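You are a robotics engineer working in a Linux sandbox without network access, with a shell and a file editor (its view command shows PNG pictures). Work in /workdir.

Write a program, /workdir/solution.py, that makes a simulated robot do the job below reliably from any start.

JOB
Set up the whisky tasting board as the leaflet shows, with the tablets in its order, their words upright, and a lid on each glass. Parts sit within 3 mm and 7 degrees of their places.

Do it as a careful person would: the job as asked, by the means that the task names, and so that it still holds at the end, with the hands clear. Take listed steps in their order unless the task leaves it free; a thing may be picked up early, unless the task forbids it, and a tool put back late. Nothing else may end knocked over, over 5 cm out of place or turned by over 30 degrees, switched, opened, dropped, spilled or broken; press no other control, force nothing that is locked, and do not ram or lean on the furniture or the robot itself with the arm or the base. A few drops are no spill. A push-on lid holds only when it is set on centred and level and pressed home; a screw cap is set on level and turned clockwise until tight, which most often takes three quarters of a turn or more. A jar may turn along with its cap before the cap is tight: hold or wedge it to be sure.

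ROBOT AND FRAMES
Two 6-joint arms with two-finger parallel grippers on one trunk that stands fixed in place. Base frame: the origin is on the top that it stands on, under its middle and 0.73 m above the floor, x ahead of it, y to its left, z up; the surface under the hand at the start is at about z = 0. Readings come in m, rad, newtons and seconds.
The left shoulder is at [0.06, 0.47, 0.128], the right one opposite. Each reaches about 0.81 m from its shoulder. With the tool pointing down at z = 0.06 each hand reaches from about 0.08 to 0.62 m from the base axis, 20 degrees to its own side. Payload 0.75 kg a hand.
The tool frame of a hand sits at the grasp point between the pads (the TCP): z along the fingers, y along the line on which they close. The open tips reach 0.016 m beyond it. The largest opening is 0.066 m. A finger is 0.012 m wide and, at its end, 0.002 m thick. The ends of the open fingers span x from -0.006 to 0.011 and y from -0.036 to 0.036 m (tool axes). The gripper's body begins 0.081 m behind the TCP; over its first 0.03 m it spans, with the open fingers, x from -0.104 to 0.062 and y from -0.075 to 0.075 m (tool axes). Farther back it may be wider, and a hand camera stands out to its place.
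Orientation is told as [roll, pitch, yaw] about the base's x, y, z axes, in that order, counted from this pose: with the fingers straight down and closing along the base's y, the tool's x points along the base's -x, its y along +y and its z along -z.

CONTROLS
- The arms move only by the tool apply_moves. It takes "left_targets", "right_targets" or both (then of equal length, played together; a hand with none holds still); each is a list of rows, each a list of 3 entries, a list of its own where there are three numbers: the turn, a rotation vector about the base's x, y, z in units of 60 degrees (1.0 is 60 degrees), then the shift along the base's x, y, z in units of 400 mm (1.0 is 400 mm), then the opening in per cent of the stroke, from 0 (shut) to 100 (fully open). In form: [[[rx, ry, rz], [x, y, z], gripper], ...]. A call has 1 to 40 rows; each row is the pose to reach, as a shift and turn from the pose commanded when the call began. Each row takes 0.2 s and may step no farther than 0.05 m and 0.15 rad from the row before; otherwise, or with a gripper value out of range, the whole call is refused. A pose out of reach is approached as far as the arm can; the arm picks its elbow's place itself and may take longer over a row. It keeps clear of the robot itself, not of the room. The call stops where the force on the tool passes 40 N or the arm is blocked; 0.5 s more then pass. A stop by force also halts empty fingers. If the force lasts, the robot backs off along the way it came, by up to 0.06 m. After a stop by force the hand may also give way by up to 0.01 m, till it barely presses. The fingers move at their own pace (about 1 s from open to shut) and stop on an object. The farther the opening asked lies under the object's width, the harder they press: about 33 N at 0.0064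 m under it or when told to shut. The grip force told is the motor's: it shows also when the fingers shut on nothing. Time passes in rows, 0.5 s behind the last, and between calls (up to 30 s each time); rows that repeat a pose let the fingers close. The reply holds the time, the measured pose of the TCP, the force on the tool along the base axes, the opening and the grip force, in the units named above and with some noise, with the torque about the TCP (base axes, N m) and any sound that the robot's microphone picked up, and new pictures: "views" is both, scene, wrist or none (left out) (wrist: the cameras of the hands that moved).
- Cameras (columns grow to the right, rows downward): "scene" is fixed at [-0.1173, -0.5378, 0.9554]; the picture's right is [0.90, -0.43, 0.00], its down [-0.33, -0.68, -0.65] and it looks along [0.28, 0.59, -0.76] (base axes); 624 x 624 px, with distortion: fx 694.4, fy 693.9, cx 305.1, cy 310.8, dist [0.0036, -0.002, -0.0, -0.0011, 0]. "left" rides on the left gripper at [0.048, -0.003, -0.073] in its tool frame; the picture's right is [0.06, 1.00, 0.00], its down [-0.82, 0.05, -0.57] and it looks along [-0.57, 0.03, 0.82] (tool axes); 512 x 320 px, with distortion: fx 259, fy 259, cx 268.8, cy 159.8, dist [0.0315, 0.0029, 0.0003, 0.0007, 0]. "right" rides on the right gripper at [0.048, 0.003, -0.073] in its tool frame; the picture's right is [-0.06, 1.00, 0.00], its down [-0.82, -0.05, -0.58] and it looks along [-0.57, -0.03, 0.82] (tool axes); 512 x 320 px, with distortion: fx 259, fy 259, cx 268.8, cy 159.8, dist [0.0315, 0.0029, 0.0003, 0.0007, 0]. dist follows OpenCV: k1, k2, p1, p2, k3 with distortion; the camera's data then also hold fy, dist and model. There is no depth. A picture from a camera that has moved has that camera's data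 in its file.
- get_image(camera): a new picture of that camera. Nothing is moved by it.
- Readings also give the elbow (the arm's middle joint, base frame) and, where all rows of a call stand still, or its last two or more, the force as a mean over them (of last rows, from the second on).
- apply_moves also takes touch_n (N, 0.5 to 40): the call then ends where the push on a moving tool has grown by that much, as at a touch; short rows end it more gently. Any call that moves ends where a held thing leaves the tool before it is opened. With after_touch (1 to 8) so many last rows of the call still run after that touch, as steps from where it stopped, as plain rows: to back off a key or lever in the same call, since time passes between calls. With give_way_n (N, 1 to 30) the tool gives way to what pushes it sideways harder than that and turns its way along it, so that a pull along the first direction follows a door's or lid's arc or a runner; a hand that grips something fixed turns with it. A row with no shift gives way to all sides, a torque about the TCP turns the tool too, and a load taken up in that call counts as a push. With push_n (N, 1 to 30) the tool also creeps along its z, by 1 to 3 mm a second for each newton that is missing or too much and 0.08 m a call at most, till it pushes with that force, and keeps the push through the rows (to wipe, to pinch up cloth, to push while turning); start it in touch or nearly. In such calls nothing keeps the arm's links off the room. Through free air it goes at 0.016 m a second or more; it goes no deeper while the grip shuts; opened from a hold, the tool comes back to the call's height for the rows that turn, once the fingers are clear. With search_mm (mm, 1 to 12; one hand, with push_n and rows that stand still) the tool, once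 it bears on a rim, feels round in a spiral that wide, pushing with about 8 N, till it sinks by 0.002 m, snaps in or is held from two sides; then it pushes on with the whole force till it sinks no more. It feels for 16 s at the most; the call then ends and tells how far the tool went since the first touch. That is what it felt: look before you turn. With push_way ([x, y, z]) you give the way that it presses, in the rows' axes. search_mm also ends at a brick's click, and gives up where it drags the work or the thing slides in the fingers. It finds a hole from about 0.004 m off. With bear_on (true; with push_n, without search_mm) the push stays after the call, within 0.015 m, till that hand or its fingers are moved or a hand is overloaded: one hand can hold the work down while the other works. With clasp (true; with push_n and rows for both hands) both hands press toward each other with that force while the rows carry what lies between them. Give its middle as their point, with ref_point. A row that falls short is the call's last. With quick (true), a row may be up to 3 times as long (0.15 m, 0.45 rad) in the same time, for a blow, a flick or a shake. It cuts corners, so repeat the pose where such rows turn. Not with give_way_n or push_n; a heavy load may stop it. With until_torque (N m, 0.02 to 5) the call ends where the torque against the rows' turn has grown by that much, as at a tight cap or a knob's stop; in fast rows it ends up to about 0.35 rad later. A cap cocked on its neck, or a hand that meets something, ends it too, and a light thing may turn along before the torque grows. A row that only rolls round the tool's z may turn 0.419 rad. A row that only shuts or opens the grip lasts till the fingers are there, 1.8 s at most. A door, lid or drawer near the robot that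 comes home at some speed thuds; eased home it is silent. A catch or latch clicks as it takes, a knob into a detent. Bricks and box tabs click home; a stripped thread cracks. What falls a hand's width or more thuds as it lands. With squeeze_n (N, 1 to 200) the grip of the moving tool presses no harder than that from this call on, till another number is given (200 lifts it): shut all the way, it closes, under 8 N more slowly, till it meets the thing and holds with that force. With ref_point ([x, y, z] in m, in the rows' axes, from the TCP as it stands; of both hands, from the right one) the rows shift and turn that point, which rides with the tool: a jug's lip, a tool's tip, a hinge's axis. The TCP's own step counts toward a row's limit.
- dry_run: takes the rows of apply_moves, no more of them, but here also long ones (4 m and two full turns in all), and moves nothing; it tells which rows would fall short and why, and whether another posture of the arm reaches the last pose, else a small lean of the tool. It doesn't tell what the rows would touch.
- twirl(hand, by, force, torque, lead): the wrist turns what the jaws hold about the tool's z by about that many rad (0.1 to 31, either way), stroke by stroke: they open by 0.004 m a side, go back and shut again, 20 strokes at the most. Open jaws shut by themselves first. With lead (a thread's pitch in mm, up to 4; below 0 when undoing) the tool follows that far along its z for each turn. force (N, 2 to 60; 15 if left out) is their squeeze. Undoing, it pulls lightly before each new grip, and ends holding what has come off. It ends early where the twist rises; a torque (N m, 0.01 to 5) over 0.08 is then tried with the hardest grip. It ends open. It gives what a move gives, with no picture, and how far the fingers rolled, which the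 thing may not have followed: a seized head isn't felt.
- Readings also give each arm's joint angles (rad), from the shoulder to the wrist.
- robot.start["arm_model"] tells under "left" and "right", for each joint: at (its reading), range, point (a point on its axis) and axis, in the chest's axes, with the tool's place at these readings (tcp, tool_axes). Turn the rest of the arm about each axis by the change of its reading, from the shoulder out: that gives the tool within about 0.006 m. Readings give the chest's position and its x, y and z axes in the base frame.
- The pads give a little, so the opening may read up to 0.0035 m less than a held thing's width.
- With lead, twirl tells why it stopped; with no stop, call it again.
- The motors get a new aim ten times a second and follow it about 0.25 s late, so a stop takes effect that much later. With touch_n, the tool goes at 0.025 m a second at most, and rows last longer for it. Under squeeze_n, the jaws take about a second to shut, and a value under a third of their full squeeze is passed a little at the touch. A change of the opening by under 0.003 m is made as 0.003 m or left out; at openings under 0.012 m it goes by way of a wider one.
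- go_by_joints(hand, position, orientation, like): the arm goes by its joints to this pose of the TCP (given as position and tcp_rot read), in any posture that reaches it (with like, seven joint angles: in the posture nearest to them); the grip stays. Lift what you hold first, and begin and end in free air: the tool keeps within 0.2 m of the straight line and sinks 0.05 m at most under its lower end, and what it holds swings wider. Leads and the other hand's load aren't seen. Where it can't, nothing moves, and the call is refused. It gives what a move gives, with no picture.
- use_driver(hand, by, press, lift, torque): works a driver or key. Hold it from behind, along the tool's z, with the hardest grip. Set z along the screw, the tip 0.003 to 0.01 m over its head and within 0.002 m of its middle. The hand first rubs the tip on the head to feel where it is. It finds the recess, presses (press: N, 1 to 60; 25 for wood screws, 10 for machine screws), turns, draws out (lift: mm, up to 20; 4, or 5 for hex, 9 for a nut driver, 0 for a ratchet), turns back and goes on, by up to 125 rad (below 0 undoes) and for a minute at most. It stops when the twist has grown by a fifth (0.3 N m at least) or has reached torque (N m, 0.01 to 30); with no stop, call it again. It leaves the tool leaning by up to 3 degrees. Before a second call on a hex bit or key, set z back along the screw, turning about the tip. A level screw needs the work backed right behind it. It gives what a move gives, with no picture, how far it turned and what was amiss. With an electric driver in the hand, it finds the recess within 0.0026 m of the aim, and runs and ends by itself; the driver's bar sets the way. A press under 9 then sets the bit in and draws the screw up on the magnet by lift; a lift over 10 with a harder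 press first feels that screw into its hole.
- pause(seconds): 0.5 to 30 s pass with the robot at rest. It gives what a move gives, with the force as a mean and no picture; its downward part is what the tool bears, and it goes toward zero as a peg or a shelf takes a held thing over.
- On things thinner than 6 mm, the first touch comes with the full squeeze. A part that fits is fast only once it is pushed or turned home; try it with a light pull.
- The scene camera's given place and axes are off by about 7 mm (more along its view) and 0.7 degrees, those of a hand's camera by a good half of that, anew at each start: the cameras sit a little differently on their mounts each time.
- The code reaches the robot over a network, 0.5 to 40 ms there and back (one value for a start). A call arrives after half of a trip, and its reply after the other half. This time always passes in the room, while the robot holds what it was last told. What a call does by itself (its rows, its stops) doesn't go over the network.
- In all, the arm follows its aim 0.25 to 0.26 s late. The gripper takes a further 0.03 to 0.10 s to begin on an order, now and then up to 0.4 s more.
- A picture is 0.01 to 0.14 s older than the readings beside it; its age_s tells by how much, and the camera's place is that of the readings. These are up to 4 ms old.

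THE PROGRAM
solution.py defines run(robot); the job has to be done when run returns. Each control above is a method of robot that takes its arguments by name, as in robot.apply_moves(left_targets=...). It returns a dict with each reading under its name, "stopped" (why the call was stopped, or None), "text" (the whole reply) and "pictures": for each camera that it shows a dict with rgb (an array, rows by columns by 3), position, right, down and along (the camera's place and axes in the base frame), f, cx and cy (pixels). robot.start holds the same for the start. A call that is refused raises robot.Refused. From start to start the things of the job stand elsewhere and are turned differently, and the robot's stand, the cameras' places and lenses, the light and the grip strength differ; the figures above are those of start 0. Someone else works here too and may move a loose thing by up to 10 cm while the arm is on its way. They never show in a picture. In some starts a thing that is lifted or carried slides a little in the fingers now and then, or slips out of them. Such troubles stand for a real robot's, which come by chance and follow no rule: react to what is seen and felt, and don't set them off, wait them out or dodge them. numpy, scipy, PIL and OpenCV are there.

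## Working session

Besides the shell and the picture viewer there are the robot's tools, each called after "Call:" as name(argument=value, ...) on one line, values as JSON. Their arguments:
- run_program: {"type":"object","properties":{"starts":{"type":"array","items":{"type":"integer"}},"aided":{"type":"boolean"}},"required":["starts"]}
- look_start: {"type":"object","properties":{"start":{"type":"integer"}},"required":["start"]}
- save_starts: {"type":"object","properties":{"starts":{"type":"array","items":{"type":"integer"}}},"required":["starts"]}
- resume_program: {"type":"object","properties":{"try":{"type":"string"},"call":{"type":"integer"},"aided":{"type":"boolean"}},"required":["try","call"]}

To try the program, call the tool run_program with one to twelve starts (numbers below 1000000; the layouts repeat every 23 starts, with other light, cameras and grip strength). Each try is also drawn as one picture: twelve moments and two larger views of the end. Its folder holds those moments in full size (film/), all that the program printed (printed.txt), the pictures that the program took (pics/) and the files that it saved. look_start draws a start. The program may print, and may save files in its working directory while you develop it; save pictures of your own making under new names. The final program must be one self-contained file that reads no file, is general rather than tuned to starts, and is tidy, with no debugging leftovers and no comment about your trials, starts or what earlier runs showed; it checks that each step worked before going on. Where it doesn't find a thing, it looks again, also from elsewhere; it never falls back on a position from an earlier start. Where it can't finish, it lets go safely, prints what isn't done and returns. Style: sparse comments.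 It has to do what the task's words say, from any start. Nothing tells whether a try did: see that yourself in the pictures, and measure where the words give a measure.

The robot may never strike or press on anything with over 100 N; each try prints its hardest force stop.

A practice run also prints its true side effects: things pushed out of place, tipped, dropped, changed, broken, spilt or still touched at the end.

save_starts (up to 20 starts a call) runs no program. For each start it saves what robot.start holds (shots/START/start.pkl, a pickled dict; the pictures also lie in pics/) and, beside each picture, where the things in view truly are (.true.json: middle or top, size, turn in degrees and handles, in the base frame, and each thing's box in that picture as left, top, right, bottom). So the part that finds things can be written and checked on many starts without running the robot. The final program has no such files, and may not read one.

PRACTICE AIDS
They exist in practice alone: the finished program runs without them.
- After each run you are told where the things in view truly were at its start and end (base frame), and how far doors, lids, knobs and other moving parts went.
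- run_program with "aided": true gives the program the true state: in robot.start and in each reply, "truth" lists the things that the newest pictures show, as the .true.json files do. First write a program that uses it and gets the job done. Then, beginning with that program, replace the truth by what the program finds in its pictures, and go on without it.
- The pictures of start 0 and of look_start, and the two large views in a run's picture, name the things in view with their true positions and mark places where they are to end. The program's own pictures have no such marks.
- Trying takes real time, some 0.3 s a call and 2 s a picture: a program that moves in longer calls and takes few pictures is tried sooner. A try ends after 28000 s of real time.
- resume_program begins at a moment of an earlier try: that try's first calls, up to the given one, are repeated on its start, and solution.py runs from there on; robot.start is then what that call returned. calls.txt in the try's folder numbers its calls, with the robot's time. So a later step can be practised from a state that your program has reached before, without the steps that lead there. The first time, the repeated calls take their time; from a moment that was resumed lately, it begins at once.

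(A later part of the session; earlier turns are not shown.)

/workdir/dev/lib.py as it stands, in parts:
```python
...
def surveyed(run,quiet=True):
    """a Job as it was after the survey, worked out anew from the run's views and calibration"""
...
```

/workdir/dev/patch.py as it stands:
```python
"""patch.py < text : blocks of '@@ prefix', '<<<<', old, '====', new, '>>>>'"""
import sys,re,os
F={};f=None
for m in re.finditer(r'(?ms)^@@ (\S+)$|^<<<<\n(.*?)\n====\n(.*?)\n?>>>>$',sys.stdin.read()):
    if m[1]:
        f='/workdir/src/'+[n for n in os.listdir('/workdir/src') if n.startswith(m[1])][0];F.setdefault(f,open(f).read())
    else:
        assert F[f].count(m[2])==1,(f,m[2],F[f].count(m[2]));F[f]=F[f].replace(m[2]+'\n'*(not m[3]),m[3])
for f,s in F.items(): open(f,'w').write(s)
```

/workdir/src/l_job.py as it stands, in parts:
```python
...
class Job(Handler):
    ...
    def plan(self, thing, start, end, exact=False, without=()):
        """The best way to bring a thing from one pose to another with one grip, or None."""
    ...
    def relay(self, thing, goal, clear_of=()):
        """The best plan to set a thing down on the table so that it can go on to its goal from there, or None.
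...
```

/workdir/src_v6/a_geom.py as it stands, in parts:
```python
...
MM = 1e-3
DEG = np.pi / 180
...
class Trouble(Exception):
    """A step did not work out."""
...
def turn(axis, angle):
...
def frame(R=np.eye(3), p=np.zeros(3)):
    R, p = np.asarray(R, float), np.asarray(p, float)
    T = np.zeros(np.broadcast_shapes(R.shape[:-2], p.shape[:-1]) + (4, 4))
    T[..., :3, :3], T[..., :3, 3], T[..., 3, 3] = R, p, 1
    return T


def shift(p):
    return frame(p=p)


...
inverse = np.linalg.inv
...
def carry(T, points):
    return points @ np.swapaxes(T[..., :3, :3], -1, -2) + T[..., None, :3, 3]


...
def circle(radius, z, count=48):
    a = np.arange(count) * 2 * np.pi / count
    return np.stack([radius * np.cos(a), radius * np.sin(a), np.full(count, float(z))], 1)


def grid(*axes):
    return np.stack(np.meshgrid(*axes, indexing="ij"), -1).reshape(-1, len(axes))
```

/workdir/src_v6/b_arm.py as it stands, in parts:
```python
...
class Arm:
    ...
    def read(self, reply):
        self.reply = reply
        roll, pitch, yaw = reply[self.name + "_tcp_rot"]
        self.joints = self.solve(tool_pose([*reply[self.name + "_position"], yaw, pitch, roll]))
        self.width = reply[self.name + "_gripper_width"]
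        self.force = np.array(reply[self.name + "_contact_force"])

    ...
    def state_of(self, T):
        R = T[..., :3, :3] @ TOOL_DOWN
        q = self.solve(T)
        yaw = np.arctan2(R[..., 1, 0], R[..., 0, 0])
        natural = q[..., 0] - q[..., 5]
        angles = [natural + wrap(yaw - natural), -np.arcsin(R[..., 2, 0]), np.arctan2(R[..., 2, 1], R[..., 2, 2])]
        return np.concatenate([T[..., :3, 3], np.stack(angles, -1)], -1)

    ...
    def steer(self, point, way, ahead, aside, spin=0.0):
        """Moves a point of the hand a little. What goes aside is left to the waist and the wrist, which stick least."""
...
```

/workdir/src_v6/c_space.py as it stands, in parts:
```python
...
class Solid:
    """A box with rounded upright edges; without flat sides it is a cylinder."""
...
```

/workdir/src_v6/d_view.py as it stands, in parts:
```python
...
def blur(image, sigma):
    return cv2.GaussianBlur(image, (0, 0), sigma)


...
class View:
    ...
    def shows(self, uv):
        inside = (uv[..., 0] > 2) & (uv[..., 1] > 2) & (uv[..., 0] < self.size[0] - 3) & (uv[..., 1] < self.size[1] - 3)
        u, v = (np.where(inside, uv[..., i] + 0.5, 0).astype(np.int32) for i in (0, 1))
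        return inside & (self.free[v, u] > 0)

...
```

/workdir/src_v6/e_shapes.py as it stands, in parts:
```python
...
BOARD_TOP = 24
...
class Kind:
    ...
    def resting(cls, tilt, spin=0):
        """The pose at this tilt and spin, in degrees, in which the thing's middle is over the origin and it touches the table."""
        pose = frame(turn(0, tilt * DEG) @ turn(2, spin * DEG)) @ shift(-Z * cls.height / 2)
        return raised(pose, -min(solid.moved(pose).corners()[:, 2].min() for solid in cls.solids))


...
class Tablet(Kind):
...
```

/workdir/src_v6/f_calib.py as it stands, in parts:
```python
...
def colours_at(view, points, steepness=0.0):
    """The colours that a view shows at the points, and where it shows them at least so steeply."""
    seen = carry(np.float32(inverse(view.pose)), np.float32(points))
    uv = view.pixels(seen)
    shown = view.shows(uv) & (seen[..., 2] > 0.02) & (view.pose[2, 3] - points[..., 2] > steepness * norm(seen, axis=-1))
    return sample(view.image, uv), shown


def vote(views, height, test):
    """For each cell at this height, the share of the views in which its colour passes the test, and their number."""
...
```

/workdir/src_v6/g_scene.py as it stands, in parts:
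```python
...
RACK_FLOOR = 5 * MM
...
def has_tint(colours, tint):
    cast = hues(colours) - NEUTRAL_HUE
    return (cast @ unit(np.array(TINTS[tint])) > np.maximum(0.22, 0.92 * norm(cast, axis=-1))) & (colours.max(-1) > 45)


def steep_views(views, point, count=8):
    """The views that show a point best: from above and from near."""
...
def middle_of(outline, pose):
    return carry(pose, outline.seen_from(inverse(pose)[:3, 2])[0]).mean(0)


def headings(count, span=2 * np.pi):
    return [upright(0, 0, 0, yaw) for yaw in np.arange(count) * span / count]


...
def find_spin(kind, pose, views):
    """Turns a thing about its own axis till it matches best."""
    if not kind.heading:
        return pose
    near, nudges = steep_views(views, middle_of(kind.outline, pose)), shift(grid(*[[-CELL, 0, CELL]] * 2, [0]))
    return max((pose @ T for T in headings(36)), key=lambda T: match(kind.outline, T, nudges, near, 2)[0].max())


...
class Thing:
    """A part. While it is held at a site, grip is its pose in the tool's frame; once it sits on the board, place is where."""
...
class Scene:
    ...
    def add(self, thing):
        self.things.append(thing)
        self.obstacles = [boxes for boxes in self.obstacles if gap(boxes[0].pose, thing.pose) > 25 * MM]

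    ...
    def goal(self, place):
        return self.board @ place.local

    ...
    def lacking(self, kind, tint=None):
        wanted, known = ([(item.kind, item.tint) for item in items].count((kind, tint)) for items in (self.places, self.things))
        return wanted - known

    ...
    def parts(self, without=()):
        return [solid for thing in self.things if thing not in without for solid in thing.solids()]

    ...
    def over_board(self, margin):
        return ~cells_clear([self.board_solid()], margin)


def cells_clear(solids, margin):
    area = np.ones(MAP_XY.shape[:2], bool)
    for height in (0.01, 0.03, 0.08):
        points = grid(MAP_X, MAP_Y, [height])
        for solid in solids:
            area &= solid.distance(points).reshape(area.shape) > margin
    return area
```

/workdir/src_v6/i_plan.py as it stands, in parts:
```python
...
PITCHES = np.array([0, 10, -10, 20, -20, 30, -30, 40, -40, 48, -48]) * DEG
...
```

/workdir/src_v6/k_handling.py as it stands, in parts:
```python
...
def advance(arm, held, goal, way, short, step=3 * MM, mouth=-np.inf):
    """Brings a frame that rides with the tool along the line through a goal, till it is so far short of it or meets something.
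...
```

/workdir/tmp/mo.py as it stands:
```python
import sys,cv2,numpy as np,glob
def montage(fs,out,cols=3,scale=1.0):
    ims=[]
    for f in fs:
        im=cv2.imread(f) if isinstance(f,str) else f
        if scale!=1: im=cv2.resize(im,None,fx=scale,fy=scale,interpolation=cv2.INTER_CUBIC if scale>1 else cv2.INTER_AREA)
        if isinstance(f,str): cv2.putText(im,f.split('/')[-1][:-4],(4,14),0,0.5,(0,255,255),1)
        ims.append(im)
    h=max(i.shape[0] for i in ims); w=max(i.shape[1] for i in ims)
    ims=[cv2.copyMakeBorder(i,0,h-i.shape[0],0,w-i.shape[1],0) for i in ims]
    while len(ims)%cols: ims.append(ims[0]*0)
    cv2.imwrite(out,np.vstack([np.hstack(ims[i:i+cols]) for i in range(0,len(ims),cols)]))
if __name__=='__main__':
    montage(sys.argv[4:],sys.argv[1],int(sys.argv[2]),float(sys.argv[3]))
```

View /workdir/tmp/a.png

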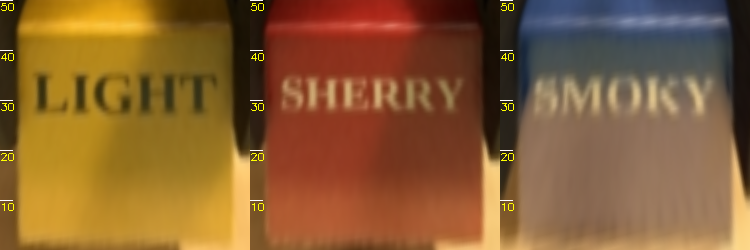

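```bash
cd /workdir && python3 dev/patch.py <<'E'
@@ e_
<<<<
# A thing is held at the height waist, where it is width wide, with the fingers closing along one of closings.
Site = namedtuple("Site", "waist width opening closings")


def site(waist, width, opening, closings=range(0, 360, 15)):
    return Site(waist * MM, width * MM, opening * MM, np.array(closings) * DEG)
====
# A thing is held at the height waist, where it is width wide, by the spot pad of fingers that close along one of closings.
Site = namedtuple("Site", "waist width opening closings pad")
PAD, TIP = np.array([(3.2, 0, 8), (8.2, 0, 15.7)]) * MM


def site(waist, width, opening, closings=circle(1, 0, 24), pad=PAD):
    return Site(waist * MM, width * MM, opening * MM, np.array(closings), pad)
>>>>
<<<<
    Fallen, it is looked for at the tilts in falls. Past side_tilt it shows its side_outline.
====
    Fallen, it is looked for at the tilts and spins in falls. Past side_tilt it shows its side_outline.
>>>>
<<<<
    falls, lying, righting = (25, 40, 55, 68, 79, 88.5, 99), (88.5, 0), 10
====
    falls, lying, righting = grid((25, 40, 55, 68, 79, 88.5, 99), [0]), (88.5, 0), 10
>>>>
<<<<
    falls, lying, righting = (22, 45, 136, 180), (136, 0), 60
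====
    falls, lying, righting = grid((22, 45, 136, 180), [0]), (136, 0), 60
>>>>
<<<<
    sites = [site(30, 48, 64, [side + off for side in (90, 270) for off in range(-36, 37, 12)]), site(20, 48, 64)]
====
    sites = [site(30, 48, 64, turn(2, grid((0, 180), range(-36, 37, 12)).sum(1) * DEG) @ Y), site(20, 48, 64)]
>>>>
<<<<
    falls, lying, righting = (25, 45, 68, 92), (92, -32), 12
====
    falls, lying, righting = grid((25, 45, 68, 92), [0]), (92, -32), 12
>>>>
<<<<
    sites = [site(31, 43, 54, (0, 180))]
====
    sites = [site(31, 43, 54, (X, -X)), site(34, 43, 52, (X, -X), TIP), site(22, 43, 52, (Z, -Z), TIP)]
    falls, lying = [(0, 0), (25, 0), (45, 0), (60, 0), (75, 0), (90, 0), (22, 90), (45, 90)], (90, 0)
>>>>
@@ i_
<<<<
PAD = np.array([3.2, 0, 8]) * MM
====
>>>>
<<<<
    lines = (pose[:3, :3] @ turn(2, site.closings))[..., 0]
====
    lines = site.closings @ pose[:3, :3].T
>>>>
<<<<
frame(turn(1, PITCHES)) @ shift(-PAD)).reshape(-1, 4, 4)
====
frame(turn(1, PITCHES)) @ shift(-site.pad)).reshape(-1, 4, 4)
>>>>
<<<<
np.arcsin(lines[:, 2])]
====
np.arcsin(lines[:, 2].clip(-1, 1))]
>>>>
@@ g_
<<<<
def find_upright(kind, views, area, count, floor):
====
def find_word(pose, views):
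    """Turns a tablet in its plane till its word, which stands above its middle, is where it shows."""
    def clarity(pose):
        total = 0.0
        for view in steep_views(views, middle_of(Tablet.side_outline, pose)):
            face = 3 * np.sign((inverse(pose) @ view.pose)[1, 3])
            rows = grid((23, 25, 30.5, 32.5, 38, 40), [face], range(-15, 16, 2))[:, ::-1].reshape(3, -1, 3) * MM
            colours, shown = colours_at(view, carry(pose, rows))
            total += shown.all() * np.log(colours.mean((1, 2)) + 15) @ [-1, 2, -1]
        return abs(total)

    middle = shift(Z * Tablet.height / 2)
    return max(pose @ middle @ frame(turn(1, np.arange(4) * np.pi / 2)) @ inverse(middle), key=clarity)


def find_upright(kind, views, area, count, floor):
>>>>
<<<<
def find_fallen(kind, views, floors, tilts):
====
def find_fallen(kind, views, floors, falls):
>>>>
<<<<
    rests = [T @ kind.resting(tilt) for tilt in tilts for T in headings(int(30 * np.sin(tilt * DEG)) + 1)]
====
    rests = [T @ kind.resting(tilt, spin) for tilt, spin in falls
             for T in headings(31 if kind is Tablet else int(30 * np.sin(tilt * DEG)) + 1)]
>>>>
<<<<
    return [find_spin(kind, pose, views) for merit, pose in finds if merit > max(kind.least, 0.55)]
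====
    poses = [pose for merit, pose in finds if merit > max(kind.least, 0.55)]
    return [find_word(pose, views) if kind is Tablet else find_spin(kind, pose, views) for pose in poses]
>>>>
@@ j_
<<<<
                scene.fixed.append(Solid(pose, -RACK_FLOOR, 0.01, 0, (0.036, 0.016)))
====
                scene.fixed.append(Solid(pose, -RACK_FLOOR, 0.01, 0, (0.036, 0.016)))
            if scene.lacking(Tablet, tint):
                shares = [vote(views, height * MM, lambda _, colours: has_tint(colours, tint))[0] for height in (6, 18, 30, 45)]
                area = seen & (blur(np.max(shares, 0), 2) > 0.3) & cells_clear(scene.parts(), 0)
                floors = [(0, area), (12 * MM, area), (BOARD_TOP * MM, area & scene.over_board(0))]
                for pose in find_fallen(Tablet, views, floors, Tablet.falls)[:1]:
                    scene.add(Thing(Tablet, pose, tint))
>>>>
<<<<
floors[:1], kind.lying[:1]))
====
floors[:1], [kind.lying]))
>>>>
@@ k_
<<<<
        left, pushed = advance(arm, np.eye(4), tool, tool[:3, 2], 0.5 * MM, 4 * MM)
        if left > 3.5 * MM:
            raise Trouble("the fingers don't get round the %s" % thing.name)
====
        left, pushed = advance(arm, np.eye(4), tool, tool[:3, 2], 0.5 * MM, 4 * MM)
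        if left > 3.5 * MM:
            raise Trouble("the fingers don't get round the %s" % thing.name)
        if plan.site.pad is TIP:
            # The fingertips get a hold on a flat thing only right down on what it lies on.
            _, sunk = advance(arm, np.eye(4), tool, -Z, -6 * MM, 2 * MM)
            arm.steer(tool[:3, 3], -Z, -sunk, np.zeros(3))
>>>>
@@ l_
<<<<
        A fallen thing may also be let go aslant, to right itself, or be laid where it can be stood up.
        """
        kind, spots = thing.kind, self.spots(thing, 45 * MM, clear_of)
        stages = [(spot, spot, goal, 1) for spot in spots]
        if thing.fallen:
            lying, aslant = kind.resting(*kind.lying), kind.resting(kind.righting)
====
        A tablet is laid flat. Any other fallen thing may be let go aslant, to right itself, or be laid where it can be stood up.
        """
        kind, spots = thing.kind, self.spots(thing, 45 * MM, clear_of)
        stages, lying = [(spot, spot, goal, 1) for spot in spots], kind.resting(*kind.lying)
        if kind is Tablet:
            stages = [(spot @ T @ lying, spot @ T @ lying, goal, 1) for spot in spots for T in headings(2)]
        elif thing.fallen:
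            aslant = kind.resting(kind.righting)
>>>>
<<<<
        if place.kind is not Tablet and not any(plan and plan.cost < 3.5 for plan, _, _ in options):
====
        if not any(plan and (plan.cost < 3.5 or place.kind is Tablet) for plan, _, _ in options):
>>>>
<<<<
                fallen = [thing for thing in self.scene.things if thing.fallen]
====
                fallen = [thing for thing in self.scene.things if thing.fallen and thing.kind is not Tablet]
>>>>
E
cat > tmp/flat.py <<'E'
exec(open('/workdir/dev/lib.py').read())
for run in ('028_start300','028_start304','028_start321','027_start227','028_start307'):
    J=surveyed(run);out=[]
    for place in J.scene.places[:3]:
        t=[t for t in J.scene.things if t.tint==place.tint][0];r=[]
        for spot in J.spots(t,35*MM)[:3]:
            t.pose=spot@Tablet.resting(90);t0=time.time();g=J.scene.goal(place)
            p=J.plan(t,t.pose,g,True);q=p or J.relay(t,g)
            r.append(q and '%s%.0f%s p%d>%d %.0fs'%('' if p else '~',q.cost,q.arm.name[0],round(q.arm.state_of(t.pose@inverse(q.grip))[4]/DEG),round(q.arm.state_of(q.goal@inverse(q.grip))[4]/DEG),time.time()-t0))
        t.pose,t.place=J.scene.goal(place),place;out.append(r)
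    print(run,out,flush=True)
E
python3 tmp/flat.py
```

```text
028_start300 [['~26r p-30>-30 4s', '~26l p-10>-10 5s', None], ['~27l p0>0 5s', '~27l p-10>-10 9s', '~27l p0>0 4s'], ['~29l p-20>-20 3s', '~27l p-30>-30 4s', '~27l p-20>-20 5s']]
028_start304 [[None, None, None], ['16l p-48>42 0s', '~26l p-10>-10 7s', '23l p-40>50 0s'], [None, None, None]]
028_start321 [[None, None, None], ['18l p-40>50 0s', None, '18l p-40>50 0s'], ['~27r p0>0 4s', '~26r p-10>-10 6s', '~27r p-10>-10 4s']]
027_start227 [['~25l p-10>-10 4s', '~26r p0>0 4s', None], ['~25r p-10>-10 5s', None, None], ['~26r p0>0 5s', '~26l p-30>-30 3s', None]]
028_start307 [[None, '~27l p-10>-10 5s', '~27l p-10>-10 5s'], ['16l p-48>42 0s', '~29l p-30>-30 3s', '~26r p-10>-10 7s'], ['~27r p-20>-20 6s', '16l p-48>42 0s', '~26l p-10>-10 7s']]
```

```bash
cd /workdir && ls && wc -l src/*.py && diff -r src src_v6 | head -300
```

```text
dev
exp
pics
runs
shots
solution.py
src
src_v1
src_v2
src_v3
src_v4
src_v5
src_v6
start0
tmp
   110 src/a_geom.py
   188 src/b_arm.py
   172 src/c_space.py
   273 src/d_view.py
   171 src/e_shapes.py
   133 src/f_calib.py
   320 src/g_scene.py
   102 src/h_motion.py
    62 src/i_plan.py
   188 src/j_lookout.py
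   283 src/k_handling.py
   154 src/l_job.py
  2156 total
diff -r src/e_shapes.py src_v6/e_shapes.py
52,54c52,53
< # A thing is held at the height waist, where it is width wide, by the spot pad of fingers that close along one of closings.
< Site = namedtuple("Site", "waist width opening closings pad")
< PAD, TIP = np.array([(3.2, 0, 8), (8.2, 0, 15.7)]) * MM
---
> # A thing is held at the height waist, where it is width wide, with the fingers closing along one of closings.
> Site = namedtuple("Site", "waist width opening closings")
57,58c56,57
< def site(waist, width, opening, closings=circle(1, 0, 24), pad=PAD):
<     return Site(waist * MM, width * MM, opening * MM, np.array(closings), pad)
---
> def site(waist, width, opening, closings=range(0, 360, 15)):
>     return Site(waist * MM, width * MM, opening * MM, np.array(closings) * DEG)
67c66
<     Fallen, it is looked for at the tilts and spins in falls. Past side_tilt it shows its side_outline.
---
>     Fallen, it is looked for at the tilts in falls. Past side_tilt it shows its side_outline.
94c93
<     falls, lying, righting = grid((25, 40, 55, 68, 79, 88.5, 99), [0]), (88.5, 0), 10
---
>     falls, lying, righting = (25, 40, 55, 68, 79, 88.5, 99), (88.5, 0), 10
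110c109
<     falls, lying, righting = grid((22, 45, 136, 180), [0]), (136, 0), 60
---
>     falls, lying, righting = (22, 45, 136, 180), (136, 0), 60
130c129
<     sites = [site(30, 48, 64, turn(2, grid((0, 180), range(-36, 37, 12)).sum(1) * DEG) @ Y), site(20, 48, 64)]
---
>     sites = [site(30, 48, 64, [side + off for side in (90, 270) for off in range(-36, 37, 12)]), site(20, 48, 64)]
133c132
<     falls, lying, righting = grid((25, 45, 68, 92), [0]), (92, -32), 12
---
>     falls, lying, righting = (25, 45, 68, 92), (92, -32), 12
156,157c155
<     sites = [site(31, 43, 54, (X, -X)), site(34, 43, 52, (X, -X), TIP), site(22, 43, 52, (Z, -Z), TIP)]
<     falls, lying = [(0, 0), (25, 0), (45, 0), (60, 0), (75, 0), (90, 0), (22, 90), (45, 90)], (90, 0)
---
>     sites = [site(31, 43, 54, (0, 180))]
diff -r src/g_scene.py src_v6/g_scene.py
94,108d93
< def find_word(pose, views):
<     """Turns a tablet in its plane till its word, which stands above its middle, is where it shows."""
<     def clarity(pose):
<         total = 0.0
<         for view in steep_views(views, middle_of(Tablet.side_outline, pose)):
<             face = 3 * np.sign((inverse(pose) @ view.pose)[1, 3])
<             rows = grid((23, 25, 30.5, 32.5, 38, 40), [face], range(-15, 16, 2))[:, ::-1].reshape(3, -1, 3) * MM
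<             colours, shown = colours_at(view, carry(pose, rows))
<             total += shown.all() * np.log(colours.mean((1, 2)) + 15) @ [-1, 2, -1]
<         return abs(total)
< 
<     middle = shift(Z * Tablet.height / 2)
<     return max(pose @ middle @ frame(turn(1, np.arange(4) * np.pi / 2)) @ inverse(middle), key=clarity)
< 
< 
126c111
< def find_fallen(kind, views, floors, falls):
---
> def find_fallen(kind, views, floors, tilts):
128,129c113
<     rests = [T @ kind.resting(tilt, spin) for tilt, spin in falls
<              for T in headings(31 if kind is Tablet else int(30 * np.sin(tilt * DEG)) + 1)]
---
>     rests = [T @ kind.resting(tilt) for tilt in tilts for T in headings(int(30 * np.sin(tilt * DEG)) + 1)]
140,141c124
<     poses = [pose for merit, pose in finds if merit > max(kind.least, 0.55)]
<     return [find_word(pose, views) if kind is Tablet else find_spin(kind, pose, views) for pose in poses]
---
>     return [find_spin(kind, pose, views) for merit, pose in finds if merit > max(kind.least, 0.55)]
diff -r src/i_plan.py src_v6/i_plan.py
4a5
> PAD = np.array([3.2, 0, 8]) * MM
21c22
<     lines = site.closings @ pose[:3, :3].T
---
>     lines = (pose[:3, :3] @ turn(2, site.closings))[..., 0]
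23c24
<     angles = np.c_[np.arctan2(lines[:, 1], lines[:, 0]) - np.pi / 2, np.zeros(len(lines)), np.arcsin(lines[:, 2].clip(-1, 1))]
---
>     angles = np.c_[np.arctan2(lines[:, 1], lines[:, 0]) - np.pi / 2, np.zeros(len(lines)), np.arcsin(lines[:, 2])]
25c26
<     tools = (tools[:, None] @ frame(turn(1, PITCHES)) @ shift(-site.pad)).reshape(-1, 4, 4)
---
>     tools = (tools[:, None] @ frame(turn(1, PITCHES)) @ shift(-PAD)).reshape(-1, 4, 4)
diff -r src/j_lookout.py src_v6/j_lookout.py
80,85d79
<             if scene.lacking(Tablet, tint):
<                 shares = [vote(views, height * MM, lambda _, colours: has_tint(colours, tint))[0] for height in (6, 18, 30, 45)]
<                 area = seen & (blur(np.max(shares, 0), 2) > 0.3) & cells_clear(scene.parts(), 0)
<                 floors = [(0, area), (12 * MM, area), (BOARD_TOP * MM, area & scene.over_board(0))]
<                 for pose in find_fallen(Tablet, views, floors, Tablet.falls)[:1]:
<                     scene.add(Thing(Tablet, pose, tint))
103c97
<             admit(kind, find_fallen(kind, views, floors[:1], [kind.lying]))
---
>             admit(kind, find_fallen(kind, views, floors[:1], kind.lying[:1]))
diff -r src/k_handling.py src_v6/k_handling.py
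150,153d149
<         if plan.site.pad is TIP:
<             # The fingertips get a hold on a flat thing only right down on what it lies on.
<             _, sunk = advance(arm, np.eye(4), tool, -Z, -6 * MM, 2 * MM)
<             arm.steer(tool[:3, 3], -Z, -sunk, np.zeros(3))
diff -r src/l_job.py src_v6/l_job.py
35c35
<         A tablet is laid flat. Any other fallen thing may be let go aslant, to right itself, or be laid where it can be stood up.
---
>         A fallen thing may also be let go aslant, to right itself, or be laid where it can be stood up.
38,42c38,40
<         stages, lying = [(spot, spot, goal, 1) for spot in spots], kind.resting(*kind.lying)
<         if kind is Tablet:
<             stages = [(spot @ T @ lying, spot @ T @ lying, goal, 1) for spot in spots for T in headings(2)]
<         elif thing.fallen:
<             aslant = kind.resting(kind.righting)
---
>         stages = [(spot, spot, goal, 1) for spot in spots]
>         if thing.fallen:
>             lying, aslant = kind.resting(*kind.lying), kind.resting(kind.righting)
103c101
<         if not any(plan and (plan.cost < 3.5 or place.kind is Tablet) for plan, _, _ in options):
---
>         if place.kind is not Tablet and not any(plan and plan.cost < 3.5 for plan, _, _ in options):
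124c122
<                 fallen = [thing for thing in self.scene.things if thing.fallen and thing.kind is not Tablet]
---
>                 fallen = [thing for thing in self.scene.things if thing.fallen]
```

```bash
cd /workdir && cat src/k_handling.py src/l_job.py src/i_plan.py
```

```text
# ---------------------------------------------------------------- taking and putting

SQUEEZE = 20
HELD_PLAY = (2, 3, 2, 3, 1, 3)
# Searches for a thing that has slid: how much the picture is shrunk, the turns and shifts tried, and the fit's spreads.
SLIDES = [(1, grid([0], np.arange(-30, 31, 2), [0], np.arange(-9, 10), [0], np.arange(-8, 16)), FINE),
          (3, grid(np.arange(-27, 28, 3), np.arange(-36, 37, 3), [0], np.arange(-6, 7, 3), [0], np.arange(-6, 19, 3)), COARSE)]

Hold = namedtuple("Hold", "arm thing origin")


def fit_held(outline, pose, view):
    """Fits a thing between the fingers, where it was or, if that matches clearly better, where it has slid to."""
    view = view.copy(spare=3 * MM)
    pivot = view.tool @ shift(PAD)
    points = outline.seen_from((inverse(pose) @ view.pose)[:3, 3])[0]
    fits = [fit(outline, pose, [view], HELD_PLAY, pivot, spreads) for spreads in ((1.5, 1.5, 1.5), FINE)]

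    def merit(found):
        moved = norm(carry(found.pose - pose, points), axis=1).mean()
        return found.closeness * min(found.count / (0.85 * fits[0].count + 1), 1) - min(0.025 * moved / MM, 0.15)

    for shrink, steps, spreads in SLIDES:
        moves = pivot @ twist(steps * np.repeat([DEG, MM], 3)) @ inverse(pivot)
        total, sight = match(outline, pose, moves, [view.copy(shrink, 3 * MM)], 2)
        scores = total / (sight + 0.1 * shrink - 0.05)
        for _ in range(6 + 2 * shrink):
            pick = scores.argmax()
            scores[norm((steps - steps[pick]) * [0.5, 0.5, 0, 1, 0, 1], axis=1) < 2.5 + shrink / 2] = 0
            fits.append(fit(outline, moves[pick] @ pose, [view], HELD_PLAY, pivot, spreads))
        best = max(fits, key=merit)
        note("  slid?", fits[0].closeness, fits[0].count, best.closeness, best.count, delta(fits[0].pose, best.pose))
        if best.closeness > 0.6:
            break
    return best


def seen_from_above(thing):
    return thing.grip[2, 2] < -0.5


def has_slid(before, after):
    change = untwist(shift(-PAD) @ after @ inverse(before) @ shift(PAD))
    return norm(change[:3]) > 7 * DEG or norm(change[3:]) > 8 * MM


def foot_bias(pose, view):
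    """The bowl bends the view of a held glass. Tells how to tip its fit so that the foot lies on its faint outline."""
    eye = (inverse(pose) @ view.pose)[:3, 3]
    arc = circle(26.3, 2, 150) * MM
    clear = norm(np.cross(unit(arc - eye), Z * Glass.sites[0].waist - eye), axis=1) > 30.5 * MM
    arc = arc[clear & view.shows(view.project(carry(pose, arc)))]
    if len(arc) < 45:
        return np.eye(4)
    offsets = grid(*[np.arange(-15, 16) * 0.2 * MM] * 2, [0])
    light = np.log(view.image.mean(-1) + 15)
    inner, on, outer = (sample(light, view.project(carry(pose, arc * size + offsets[:, None]))) for size in (0.965, 1, 1.035))
    scores = np.sqrt(np.minimum(abs(inner + outer - 2 * on), 0.1)).mean(1)
    offset = offsets[scores.argmax()]
    note("foot", len(arc), offset / MM, scores.max() / np.median(scores))
    if scores.max() < 1.4 * np.median(scores) or norm(offset) > 2.7 * MM:
        return np.eye(4)
    top = shift(Z * Glass.height)
    return top @ twist(np.r_[np.cross(offset, Z) / Glass.height, 0, 0, 0]) @ inverse(top)


def advance(arm, held, goal, way, short, step=3 * MM, mouth=-np.inf):
    """Brings a frame that rides with the tool along the line through a goal, till it is so far short of it or meets something.

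    It enters the mouth of a hole only when in line, and within it keeps to the line that it is on. Returns how far it
    still is from the goal, and by how much it pushes on.
    """
    pushed, waits, target = 0.0, 0, goal[:3, 3]
    for _ in range(40):
        now = arm.pose @ held
        error = target - now[:3, 3]
        left = error @ way
        aside = error - way * left
        if left < mouth - 2.5 * MM:
            target, aside, mouth = target - aside, 0 * aside, -np.inf
        in_line, there = norm(aside) < (0.6 + 0.06 * waits) * MM or waits > 5, left < short + 1 * MM
        resisted = -arm.force @ way > (5.5 if pushed > 3 * MM else 13)
        if (there and in_line) or resisted or pushed > (1.5 if left < 1.2 * MM else 9) * MM:
            break
        waiting = there or (0 < left - mouth < 4 * MM and not in_line)
        ahead, waits = 0.0 if waiting else min(left - short, step), waits + waiting
        spin = Rotation.from_matrix(goal[:3, :3] @ now[:3, :3].T).as_rotvec()[2]
        loose = pushed < 1 * MM or -arm.force @ way < 5
        aside *= 0.7 * loose * (abs(aside) > 0.25 * MM)
        if arm.steer(now[:3, 3], way, ahead, aside, 0.6 * spin * (abs(spin) > 0.4 * DEG) * loose):
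            raise Trouble("the %s hand was stopped" % arm.name)
        progress = (arm.pose @ held - now)[:3, 3] @ way
        pushed = max(pushed + ahead - progress, 0) if progress < max(0.45 * ahead, 0.5 * MM) else 0.0
        note("  step", round(ahead / MM, 1), delta(goal, arm.pose @ held), arm.force, round(pushed / MM, 1))
    return (target - (arm.pose @ held)[:3, 3]) @ way, pushed


class Handler(Lookout):
    """Takes and puts things by sight."""

    def sight(self, arm, thing, leeway=0.0):
        view = arm.look()
        if not self.refit(thing, [view], leeway):
            self.scene.things.remove(thing)
            raise Trouble("the %s is not where it was" % thing.name)
        return view

    def feel_hold(self, arm, thing):
        if abs(arm.width - thing.site.width) > 6 * MM:
            raise Trouble("the %s is not in the fingers" % thing.name)
        thing.pose = arm.pose @ thing.grip

    def check_hold(self, arm, thing):
        """Looks how the thing sits in the fingers now."""
        view = arm.look()
        self.feel_hold(arm, thing)
        outline = thing.kind.in_hand if seen_from_above(thing) else thing.kind.side_outline
        found = fit_held(outline, thing.pose @ inverse(thing.bias), view)
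        note("in hand", thing.name, found.support, found.count, delta(thing.pose, found.pose @ thing.bias), arm.width / MM, mark(view, outline, found.pose))
        thing.pose = found.pose @ thing.bias
        thing.grip = inverse(view.tool) @ thing.pose
        return view

    def check_board(self, view, near):
        """The board's pose as a view shows it, which holds best near a given spot."""
        self.scene.mask(view)
        fits = [fit(BOARD_OUTLINE, self.scene.board, [view], (0.1, 0.1, 0.3 * play, play, play, 0.5), shift(near[:3, 3]), spreads)
                for play, spreads in ((0.7, (2, 1.5, 1, 1)), (4, (8, 6, 4, 3, 2, 1.5, 1)))]
        moved = fits[1].count > 25 and fits[1].support > fits[0].support + 0.12
        found = fits[int(moved)]
        note("board", [round(float(f.support), 2) for f in fits], found.count, delta(near, found.pose @ inverse(self.scene.board) @ near), mark(view, BOARD_OUTLINE, found.pose))
        if found.count > 25 and found.support < 0.5:
            raise Trouble("the board is not where it was")
        if moved or (found.count > 80 and gap(near, found.pose @ inverse(self.scene.board) @ near) > 1 * MM):
            self.scene.move_board(found.pose)
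        return found.pose

    def take(self, thing, plan):
        arm, grip, kind = plan.arm, plan.grip, thing.kind
        arm.opening = plan.site.opening
        self.go(arm, arm.state_of(backed(thing.pose @ inverse(grip), kind.hover)))
        self.sight(arm, thing)
        tool = thing.pose @ inverse(grip)
        arm.slide(backed(tool, 15 * MM))
        left, pushed = advance(arm, np.eye(4), tool, tool[:3, 2], 0.5 * MM, 4 * MM)
        if left > 3.5 * MM:
            raise Trouble("the fingers don't get round the %s" % thing.name)
        if plan.site.pad is TIP:
            # The fingertips get a hold on a flat thing only right down on what it lies on.
            _, sunk = advance(arm, np.eye(4), tool, -Z, -6 * MM, 2 * MM)
            arm.steer(tool[:3, 3], -Z, -sunk, np.zeros(3))
        if -arm.force @ tool[:3, 2] > 8:
            arm.steer(tool[:3, 3], tool[:3, 2], -pushed - 1.5 * MM, np.zeros(3))
        self.sight(arm, thing, 0.14)
        note("in tool", delta(grip, inverse(arm.pose) @ thing.pose))
        arm.grip(0, squeeze_n=SQUEEZE)
        note("gripped", arm.width / MM, arm.reply[arm.name + "_grip_force"], delta(tool, arm.pose))
        self.held = Hold(arm, thing, thing.pose)
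        thing.site, thing.grip, thing.place, thing.bias = plan.site, inverse(arm.pose) @ thing.pose, None, np.eye(4)
        self.feel_hold(arm, thing)
        if arm.slide(raised(arm.pose, kind.depth + 22 * MM)):
            raise Trouble("lifting the %s was stopped" % thing.name)
        view = self.check_hold(arm, thing)
        if kind is Glass and seen_from_above(thing):
            thing.bias = foot_bias(thing.pose, view)
            thing.grip = thing.grip @ thing.bias

    def locate(self, view, place, goal):
        """Where a view puts a goal on the board. A lid goes by the rim of its glass."""
        scene, local = self.scene, inverse(self.scene.board) @ goal
        glass = place.under and scene.holder(place.under)
        scene.mask(view, [glass])
        bare = view.free.copy()
        board = self.check_board(view, goal)
        if not glass:
            return board @ local
        view.free, pose = bare, board @ place.under.local
        found = fit(Glass.outline, glass.pose, [view], (0.05, 0.05, 0.05, 1, 1, 0.3), spreads=FINE)
        note("rim", found.support, found.count, delta(pose, found.pose), mark(view, Glass.outline, found.pose))
        if found.count > 15 and found.support > 0.7:
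            glass.pose = shift((found.pose - glass.pose)[:3, 3] * [1, 1, 0]) @ glass.pose
        return shift((glass.pose - pose)[:3, 3] * [0.7, 0.7, 0]) @ board @ local

    def replan(self, arm, thing, goals):
        """The easiest of these goals for a thing as it sits in the fingers now."""
        tools = goals @ inverse(thing.grip)
        costs = stance_costs(self.space(arm, thing.site.opening, without=[thing]), thing.kind, tools)
        costs += 3 * norm((arm.state_of(tools) - arm.state) * STRIDE, axis=1)
        note("REPLAN", costs.min())
        if np.isinf(costs.min()):
            raise Trouble("there is no room to set the %s down" % thing.name)
        return Plan(costs.min(), arm, thing.site, thing.grip, goals[costs.argmin()])

    def put(self, thing, plan, depth, place=None):
        """Lowers the held thing to a goal that lies so deep in a hole, and lets it go once it bears there."""
        arm, kind, scene, board = plan.arm, thing.kind, self.scene, self.scene.board

        def goal():
            return scene.board @ inverse(board) @ plan.goal if place else plan.goal

        def aim():
            view = self.check_hold(arm, thing)
            return self.locate(view, place, goal()) if place else goal()

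        nudge, misses, there = np.zeros(3), 0, False
        for _ in range(8):
            if has_slid(plan.grip, thing.grip):
                plan, board, there = self.replan(arm, thing, turned_alike(kind, goal())), scene.board, False
            if not there:
                self.go(arm, arm.state_of(raised(goal(), depth + 28 * MM) @ inverse(thing.grip)), load_of(kind, thing.grip), [thing])
            spot, there = aim(), True
            if has_slid(plan.grip, thing.grip):
                continue
            arm.slide(raised(spot, depth + 16 * MM) @ inverse(thing.grip), 4 * MM)
            advance(arm, thing.grip, spot, -Z, depth + 7 * MM)
            grip, spot = thing.grip, shift(nudge) @ aim()
            if has_slid(grip, thing.grip):
                arm.slide(raised(arm.pose, 20 * MM))
                continue
            grip = thing.grip
            left, pushed = advance(arm, grip, spot, -Z, -(6 if depth else 14) * MM, 2 * MM, depth or -np.inf)
            bears = pushed > 0 or arm.force[2] > 13
            arm.steer(thing.pose[:3, 3], -Z, -pushed, np.zeros(3))
            (self.feel_hold if kind is Tablet else self.check_hold)(arm, thing)
            height = max(left, (thing.pose - spot)[2, 3] - 1.5 * MM)
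            note("DOWN", left / MM, pushed / MM, delta(spot, thing.pose), arm.force)
            off = max(gap(spot, thing.pose) / (5 * MM), tilt_of(inverse(spot) @ thing.pose) / (6 * DEG))
            if bears and (height < 0.45 * depth and off < 1 if depth else height < 10 * MM and off < 2):
                return self.release(arm, thing)
            # A thing that bears on one side of a rim swings toward that side.
            swing = (thing.pose - arm.pose @ grip)[:3, 3] * [1, 1, 0]
            way = -unit(swing) if norm(swing) > 1 * MM else turn(2, 2.4 * misses) @ X * (misses > 0)
            nudge = (1.1 + 0.2 * misses) * MM * way
            arm.slide(raised(arm.pose, depth + 25 * MM - left))
            misses += 1
            if misses == 5:
                break
        raise Trouble("the %s does not go home" % thing.name)

    def release(self, arm, thing):
        arm.grip(thing.site.opening)
        note("released", delta(thing.pose, arm.pose @ thing.grip))
        self.held = None
        arm.slide(backed(arm.pose, thing.kind.hover))

    def spots(self, thing, margin, clear_of=()):
        """Some poses on the free table."""
        area = self.free(margin, [thing]) & cells_clear(sum(self.scene.obstacles, []), margin)
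        area &= ((MAP_XY > [0.06, -0.2]) & (MAP_XY < [0.5, 0.6])).all(-1)
        for point in clear_of:
            area &= norm(MAP_XY - point[:2], axis=-1) > 0.15
        cells = peaks(self.rng.random(area.shape) * area, 0.03, 40)
        return [upright(*MAP_XY[cell], 0, self.rng.uniform(-np.pi, np.pi)) for cell in cells if area[cell]]

    def set_back(self, arm, thing, origin):
        """Sets a held thing down where it stood, else on the free table, else wherever it comes to bear."""
        kind = thing.kind
        choices = [[origin]] if tilt_of(origin) < 0.1 else []
        if kind is not Tablet:
            spots = self.spots(thing, 45 * MM)
            choices += [spots, [spot @ kind.resting(kind.righting) for spot in spots]]
        for spots in filter(None, choices):
            with suppress(Trouble):
                self.feel_hold(arm, thing)
                goals = np.concatenate([turned_alike(kind, spot) for spot in spots])
                return self.put(thing, self.replan(arm, thing, goals), 10 * MM * (kind is Tablet))
        note("let go", arm.width / MM)
        with suppress(Trouble):
            self.feel_hold(arm, thing)
            arm.slide(raised(arm.pose, -arm.pose[2, 3]), touch_n=8)
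        self.focus, self.held = arm.pose[:3, 3], None
        self.scene.things.remove(thing)
        arm.grip(thing.site.opening)

    def let_go(self):
        """Empties the hands and takes them up."""
        if self.held:
            self.set_back(*self.held)
        for arm in self.arms:
            if arm.state[2] < CRUISE - 0.02:
                arm.slide(backed(arm.pose, 0.05))


# ---------------------------------------------------------------- the job

RELAY_COST = 1.5


@contextmanager
def trying(arm, tool):
    """Marks a stance as one to shun if the work there goes wrong."""
    try:
        yield
    except Trouble:
        arm.failures.append(arm.state_of(tool))
        raise


class Job(Handler):
    def __init__(self, robot):
        super().__init__(robot)
        self.held, self.focus, self.tries = None, None, Counter()

    def plan(self, thing, start, end, exact=False, without=()):
        """The best way to bring a thing from one pose to another with one grip, or None."""
        kind, plans = thing.kind, []
        for site in kind.sites if tilt_of(start) > 0.5 else kind.sites[:1]:
            for arm in self.arms:
                space = self.space(arm, site.opening, without=[thing, *without])
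                plans += plan_moves(space, kind, site, start, turned_alike(kind, end), (16 if exact else 45) * DEG)
        return min(plans, key=lambda plan: plan.cost, default=None)

    def relay(self, thing, goal, clear_of=()):
        """The best plan to set a thing down on the table so that it can go on to its goal from there, or None.

        A tablet is laid flat. Any other fallen thing may be let go aslant, to right itself, or be laid where it can be stood up.
        """
        kind, spots = thing.kind, self.spots(thing, 45 * MM, clear_of)
        stages, lying = [(spot, spot, goal, 1) for spot in spots], kind.resting(*kind.lying)
        if kind is Tablet:
            stages = [(spot @ T @ lying, spot @ T @ lying, goal, 1) for spot in spots for T in headings(2)]
        elif thing.fallen:
            aslant = kind.resting(kind.righting)
            stages += [(spot @ aslant, spot, goal, 2.5) for spot in spots]
            stages += [(spot @ lying, spot @ lying, spot @ aslant, 3) for spot in self.spots(thing, 15 * MM + kind.height / 2, clear_of)]
        options = []
        for put, rest, then, moves in stages:
            first = self.plan(thing, thing.pose, put)
            second = first and self.plan(thing, rest, then, then is goal)
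            if second:
                options.append(first._replace(cost=first.cost + second.cost + moves * RELAY_COST + 2 * gap(put, thing.pose)))
        return min(options, key=lambda plan: plan.cost, default=None)

    def blocker(self, thing, start, end, others):
        """Which of some other things has to go first so that a thing can be brought from one pose to another, or None."""
        near = [other for other in others if other is not thing and other.kind is not Tablet]
        near = sorted(near, key=lambda other: min(gap(other.pose, start), gap(other.pose, end)))[:4]
        if near and not self.plan(thing, start, end):
            for group in [[other] for other in near] + [near]:
                if self.plan(thing, start, end, without=group):
                    return group[0]
        return None

    def move(self, thing, plan, place):
        note("MOVE", thing.name, plan.arm.name, plan.cost, "pitch", plan.arm.state_of(thing.pose @ inverse(plan.grip))[4] / DEG, plan.arm.state_of(plan.goal @ inverse(plan.grip))[4] / DEG, "from", thing.pose[:3, 3] / MM, "to", plan.goal[:3, 3] / MM, bool(place))
        self.focus = thing.middle
        with trying(plan.arm, thing.pose @ inverse(plan.grip)):
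            self.take(thing, plan)
        self.focus = plan.goal[:3, 3]
        with trying(plan.arm, plan.goal @ inverse(plan.grip)):
            self.put(thing, plan, thing.kind.depth if place else 0, place)
        view = self.sight(plan.arm, thing)
        if place:
            # Only a lid has play enough to sit too far off.
            play = (2.7 + 0.5 * self.tries[place.name] if place.under else 6) * MM
            self.tries[place.name] += 1
            self.settle(thing, place, self.check_board(view, plan.goal), play)

    def set_aside(self, thing, clear_of=(), waiting=()):
        """Moves a thing to the free table, after whatever keeps the hands from it."""
        scene = self.scene
        place = thing.place or next(place for place in scene.open_places() if place.kind is thing.kind)
        for _ in range(4):
            self.focus = thing.middle
            plan = self.plan(thing, thing.pose, thing.pose) and self.relay(thing, scene.goal(place), clear_of)
            if plan:
                return self.move(thing, plan, None)
            covered = [scene.holder(other.place.under) for other in scene.things if other.place and other.place.under]
            other = self.blocker(thing, thing.pose, thing.pose, [other for other in scene.things if other not in [*covered, *waiting]])
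            if not other:
                break
            self.set_aside(other, [*clear_of, thing.middle], [*waiting, thing])
        raise Trouble("no way was found to move the %s" % thing.name)

    def fill(self, place):
        """Makes the next move toward filling a place."""
        scene, goal = self.scene, self.scene.goal(place)
        loose = [thing for thing in scene.things if not thing.place]
        fitting = [thing for thing in loose if (thing.kind, thing.tint) == (place.kind, place.tint)]
        self.focus = fitting[0].middle if fitting else goal[:3, 3]
        squatters = [thing for thing in loose if gaps_at(thing.solids(), goal[None], place.kind.balls)[0] < 0]
        free = [thing for thing in fitting if not set(squatters) - {thing}]
        options = [(self.plan(thing, thing.pose, goal, True), thing, place) for thing in free]
        if not any(plan and (plan.cost < 3.5 or place.kind is Tablet) for plan, _, _ in options):
            options += [(self.relay(thing, goal), thing, None) for thing in free]
        options = [option for option in options if option[0]]
        if options:
            plan, thing, place = min(options, key=lambda option: option[0].cost)
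            return self.move(thing, plan, place)
        for thing in fitting:
            other = self.blocker(thing, thing.pose, goal, loose) or self.blocker(thing, goal, goal, loose)
            if other:
                return self.set_aside(other, [thing.middle, goal[:3, 3]])
        for thing in squatters + fitting:
            if thing.kind is not Tablet:
                return self.set_aside(thing, [goal[:3, 3]])
        raise Trouble("no way was found to bring the %s" % place.name)

    def work(self):
        """Fills the places in their order, and ends when a last look finds them all filled."""
        self.survey()
        troubles = 0
        for _ in range(50):
            try:
                fallen = [thing for thing in self.scene.things if thing.fallen and thing.kind is not Tablet]
                if fallen:
                    self.set_aside(fallen[0])
                elif self.scene.open_places():
                    self.fill(self.scene.open_places()[0])
                else:
                    self.inspect()
                    if not self.scene.open_places():
                        return
            except Trouble as trouble:
                note("TROUBLE", trouble)
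                troubles += 1
                if troubles > 10:
                    raise
                print("Looking again, since %s." % trouble)
                self.let_go()
                self.look_again(self.focus)
        raise Trouble("it took too many moves")


def run(robot):
    job = Job(robot)
    try:
        job.work()
    except (Trouble, robot.Refused) as trouble:
        undone = ", ".join(place.name for place in job.scene.open_places())
        print("Stopped: %s. Not done: %s." % (trouble, undone or ("the last check" if job.scene.places else "the whole board")))
        job.let_go()
    for arm in job.arms:
        with suppress(Trouble):
            job.park(arm)


# ---------------------------------------------------------------- choosing grips

PITCHES = np.array([0, 10, -10, 20, -20, 30, -30, 40, -40, 48, -48]) * DEG

Plan = namedtuple("Plan", "cost arm site grip goal")


def load_of(kind, grip):
    return np.c_[carry(grip, kind.balls[:, :3]), kind.balls[:, 3]]


def turned_alike(kind, pose):
    """The poses in which a thing looks as it does in this one."""
    return pose @ np.array(headings(round(2 * np.pi / (kind.heading or 15 * DEG))))


def grips_of(kind, site, pose):
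    """Poses of a thing in the tool's frame for each way to take it with the fingers closing about level."""
    lines = site.closings @ pose[:3, :3].T
    lines = lines[abs(lines[:, 2]) <= max(abs(lines[:, 2]).min(), 0.55)]
    angles = np.c_[np.arctan2(lines[:, 1], lines[:, 0]) - np.pi / 2, np.zeros(len(lines)), np.arcsin(lines[:, 2].clip(-1, 1))]
    tools = tool_pose(np.c_[np.tile(carry(pose, Z[None] * site.waist), (len(angles), 1)), angles])
    tools = (tools[:, None] @ frame(turn(1, PITCHES)) @ shift(-site.pad)).reshape(-1, 4, 4)
    return inverse(tools[gaps_at(kind.solids, inverse(pose) @ tools, hand_balls(site.opening)) > 0]) @ pose


def stance_costs(space, kind, tools, easy_pitch=35 * DEG):
    """How awkward it is to work at these tool poses; infinite where there is no room."""
    costs = np.full(len(tools), np.inf)
    if not len(tools):
        return costs
    states = space.arm.state_of(tools)
    room = space.room(states)
    ok = np.flatnonzero((room > 1.5 * MM) & (abs(states[:, 4]) < 52 * DEG) & (abs(states[:, 5]) < 35 * DEG))
    if len(ok):
        around = np.stack([backed(tools[ok], kind.hover), backed(tools[ok], kind.hover / 2), raised(tools[ok], kind.depth + 25 * MM)])
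        room = np.minimum(room[ok], space.room(space.arm.state_of(around)).min(0) - 2 * MM)
        joints = space.arm.joints_for(tools[ok])
        costs[ok] = np.where(room > 1.5 * MM, 14 * MM / np.clip(room, MM, 14 * MM) - 1, np.inf)
        costs[ok] += (states[ok, 4] / easy_pitch) ** 2 + (states[ok, 5] / (25 * DEG)) ** 2 + 0.2 * (joints[:, 5] / (150 * DEG)) ** 2
        costs[ok] += np.maximum(joints[:, 1] / (20 * DEG) - 1.5, 0) ** 2 + np.maximum(3.5 - joints[:, 2] / (15 * DEG), 0) ** 2
        for failure in space.arm.failures:
            costs[ok] += 1.5 * np.exp(-(norm((states[ok] - failure) * STRIDE, axis=1) / 0.04) ** 2)
    return costs


def plan_moves(space, kind, site, pose, goals, easy_pitch):
    """The ways to bring a thing from its pose to one of the goals with one grip."""
    grips = grips_of(kind, site, pose)
    takes = stance_costs(space, kind, pose @ inverse(grips))
    grips, takes = grips[np.isfinite(takes)], takes[np.isfinite(takes)] + (site is not kind.sites[0])
    if not len(grips):
        return []
    tools = goals[None] @ inverse(grips)[:, None]
    _, first, index = np.unique(tools.round(3).reshape(-1, 16) + 0.0, return_index=True, return_inverse=True, axis=0)
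    puts = stance_costs(space, kind, tools.reshape(-1, 4, 4)[first], easy_pitch)[index].reshape(tools.shape[:2])
    swing = space.arm.state_of(tools)[..., 3] - space.arm.state_of(pose @ inverse(grips))[:, None, 3]
    costs = takes[:, None] + puts + 0.1 * abs(swing)
    costs[:, 1:] += kind.turned_cost
    return [Plan(costs[i, j], space.arm, site, grips[i], goals[j]) for i, j in enumerate(costs.argmin(1)) if np.isfinite(costs[i, j])]
```

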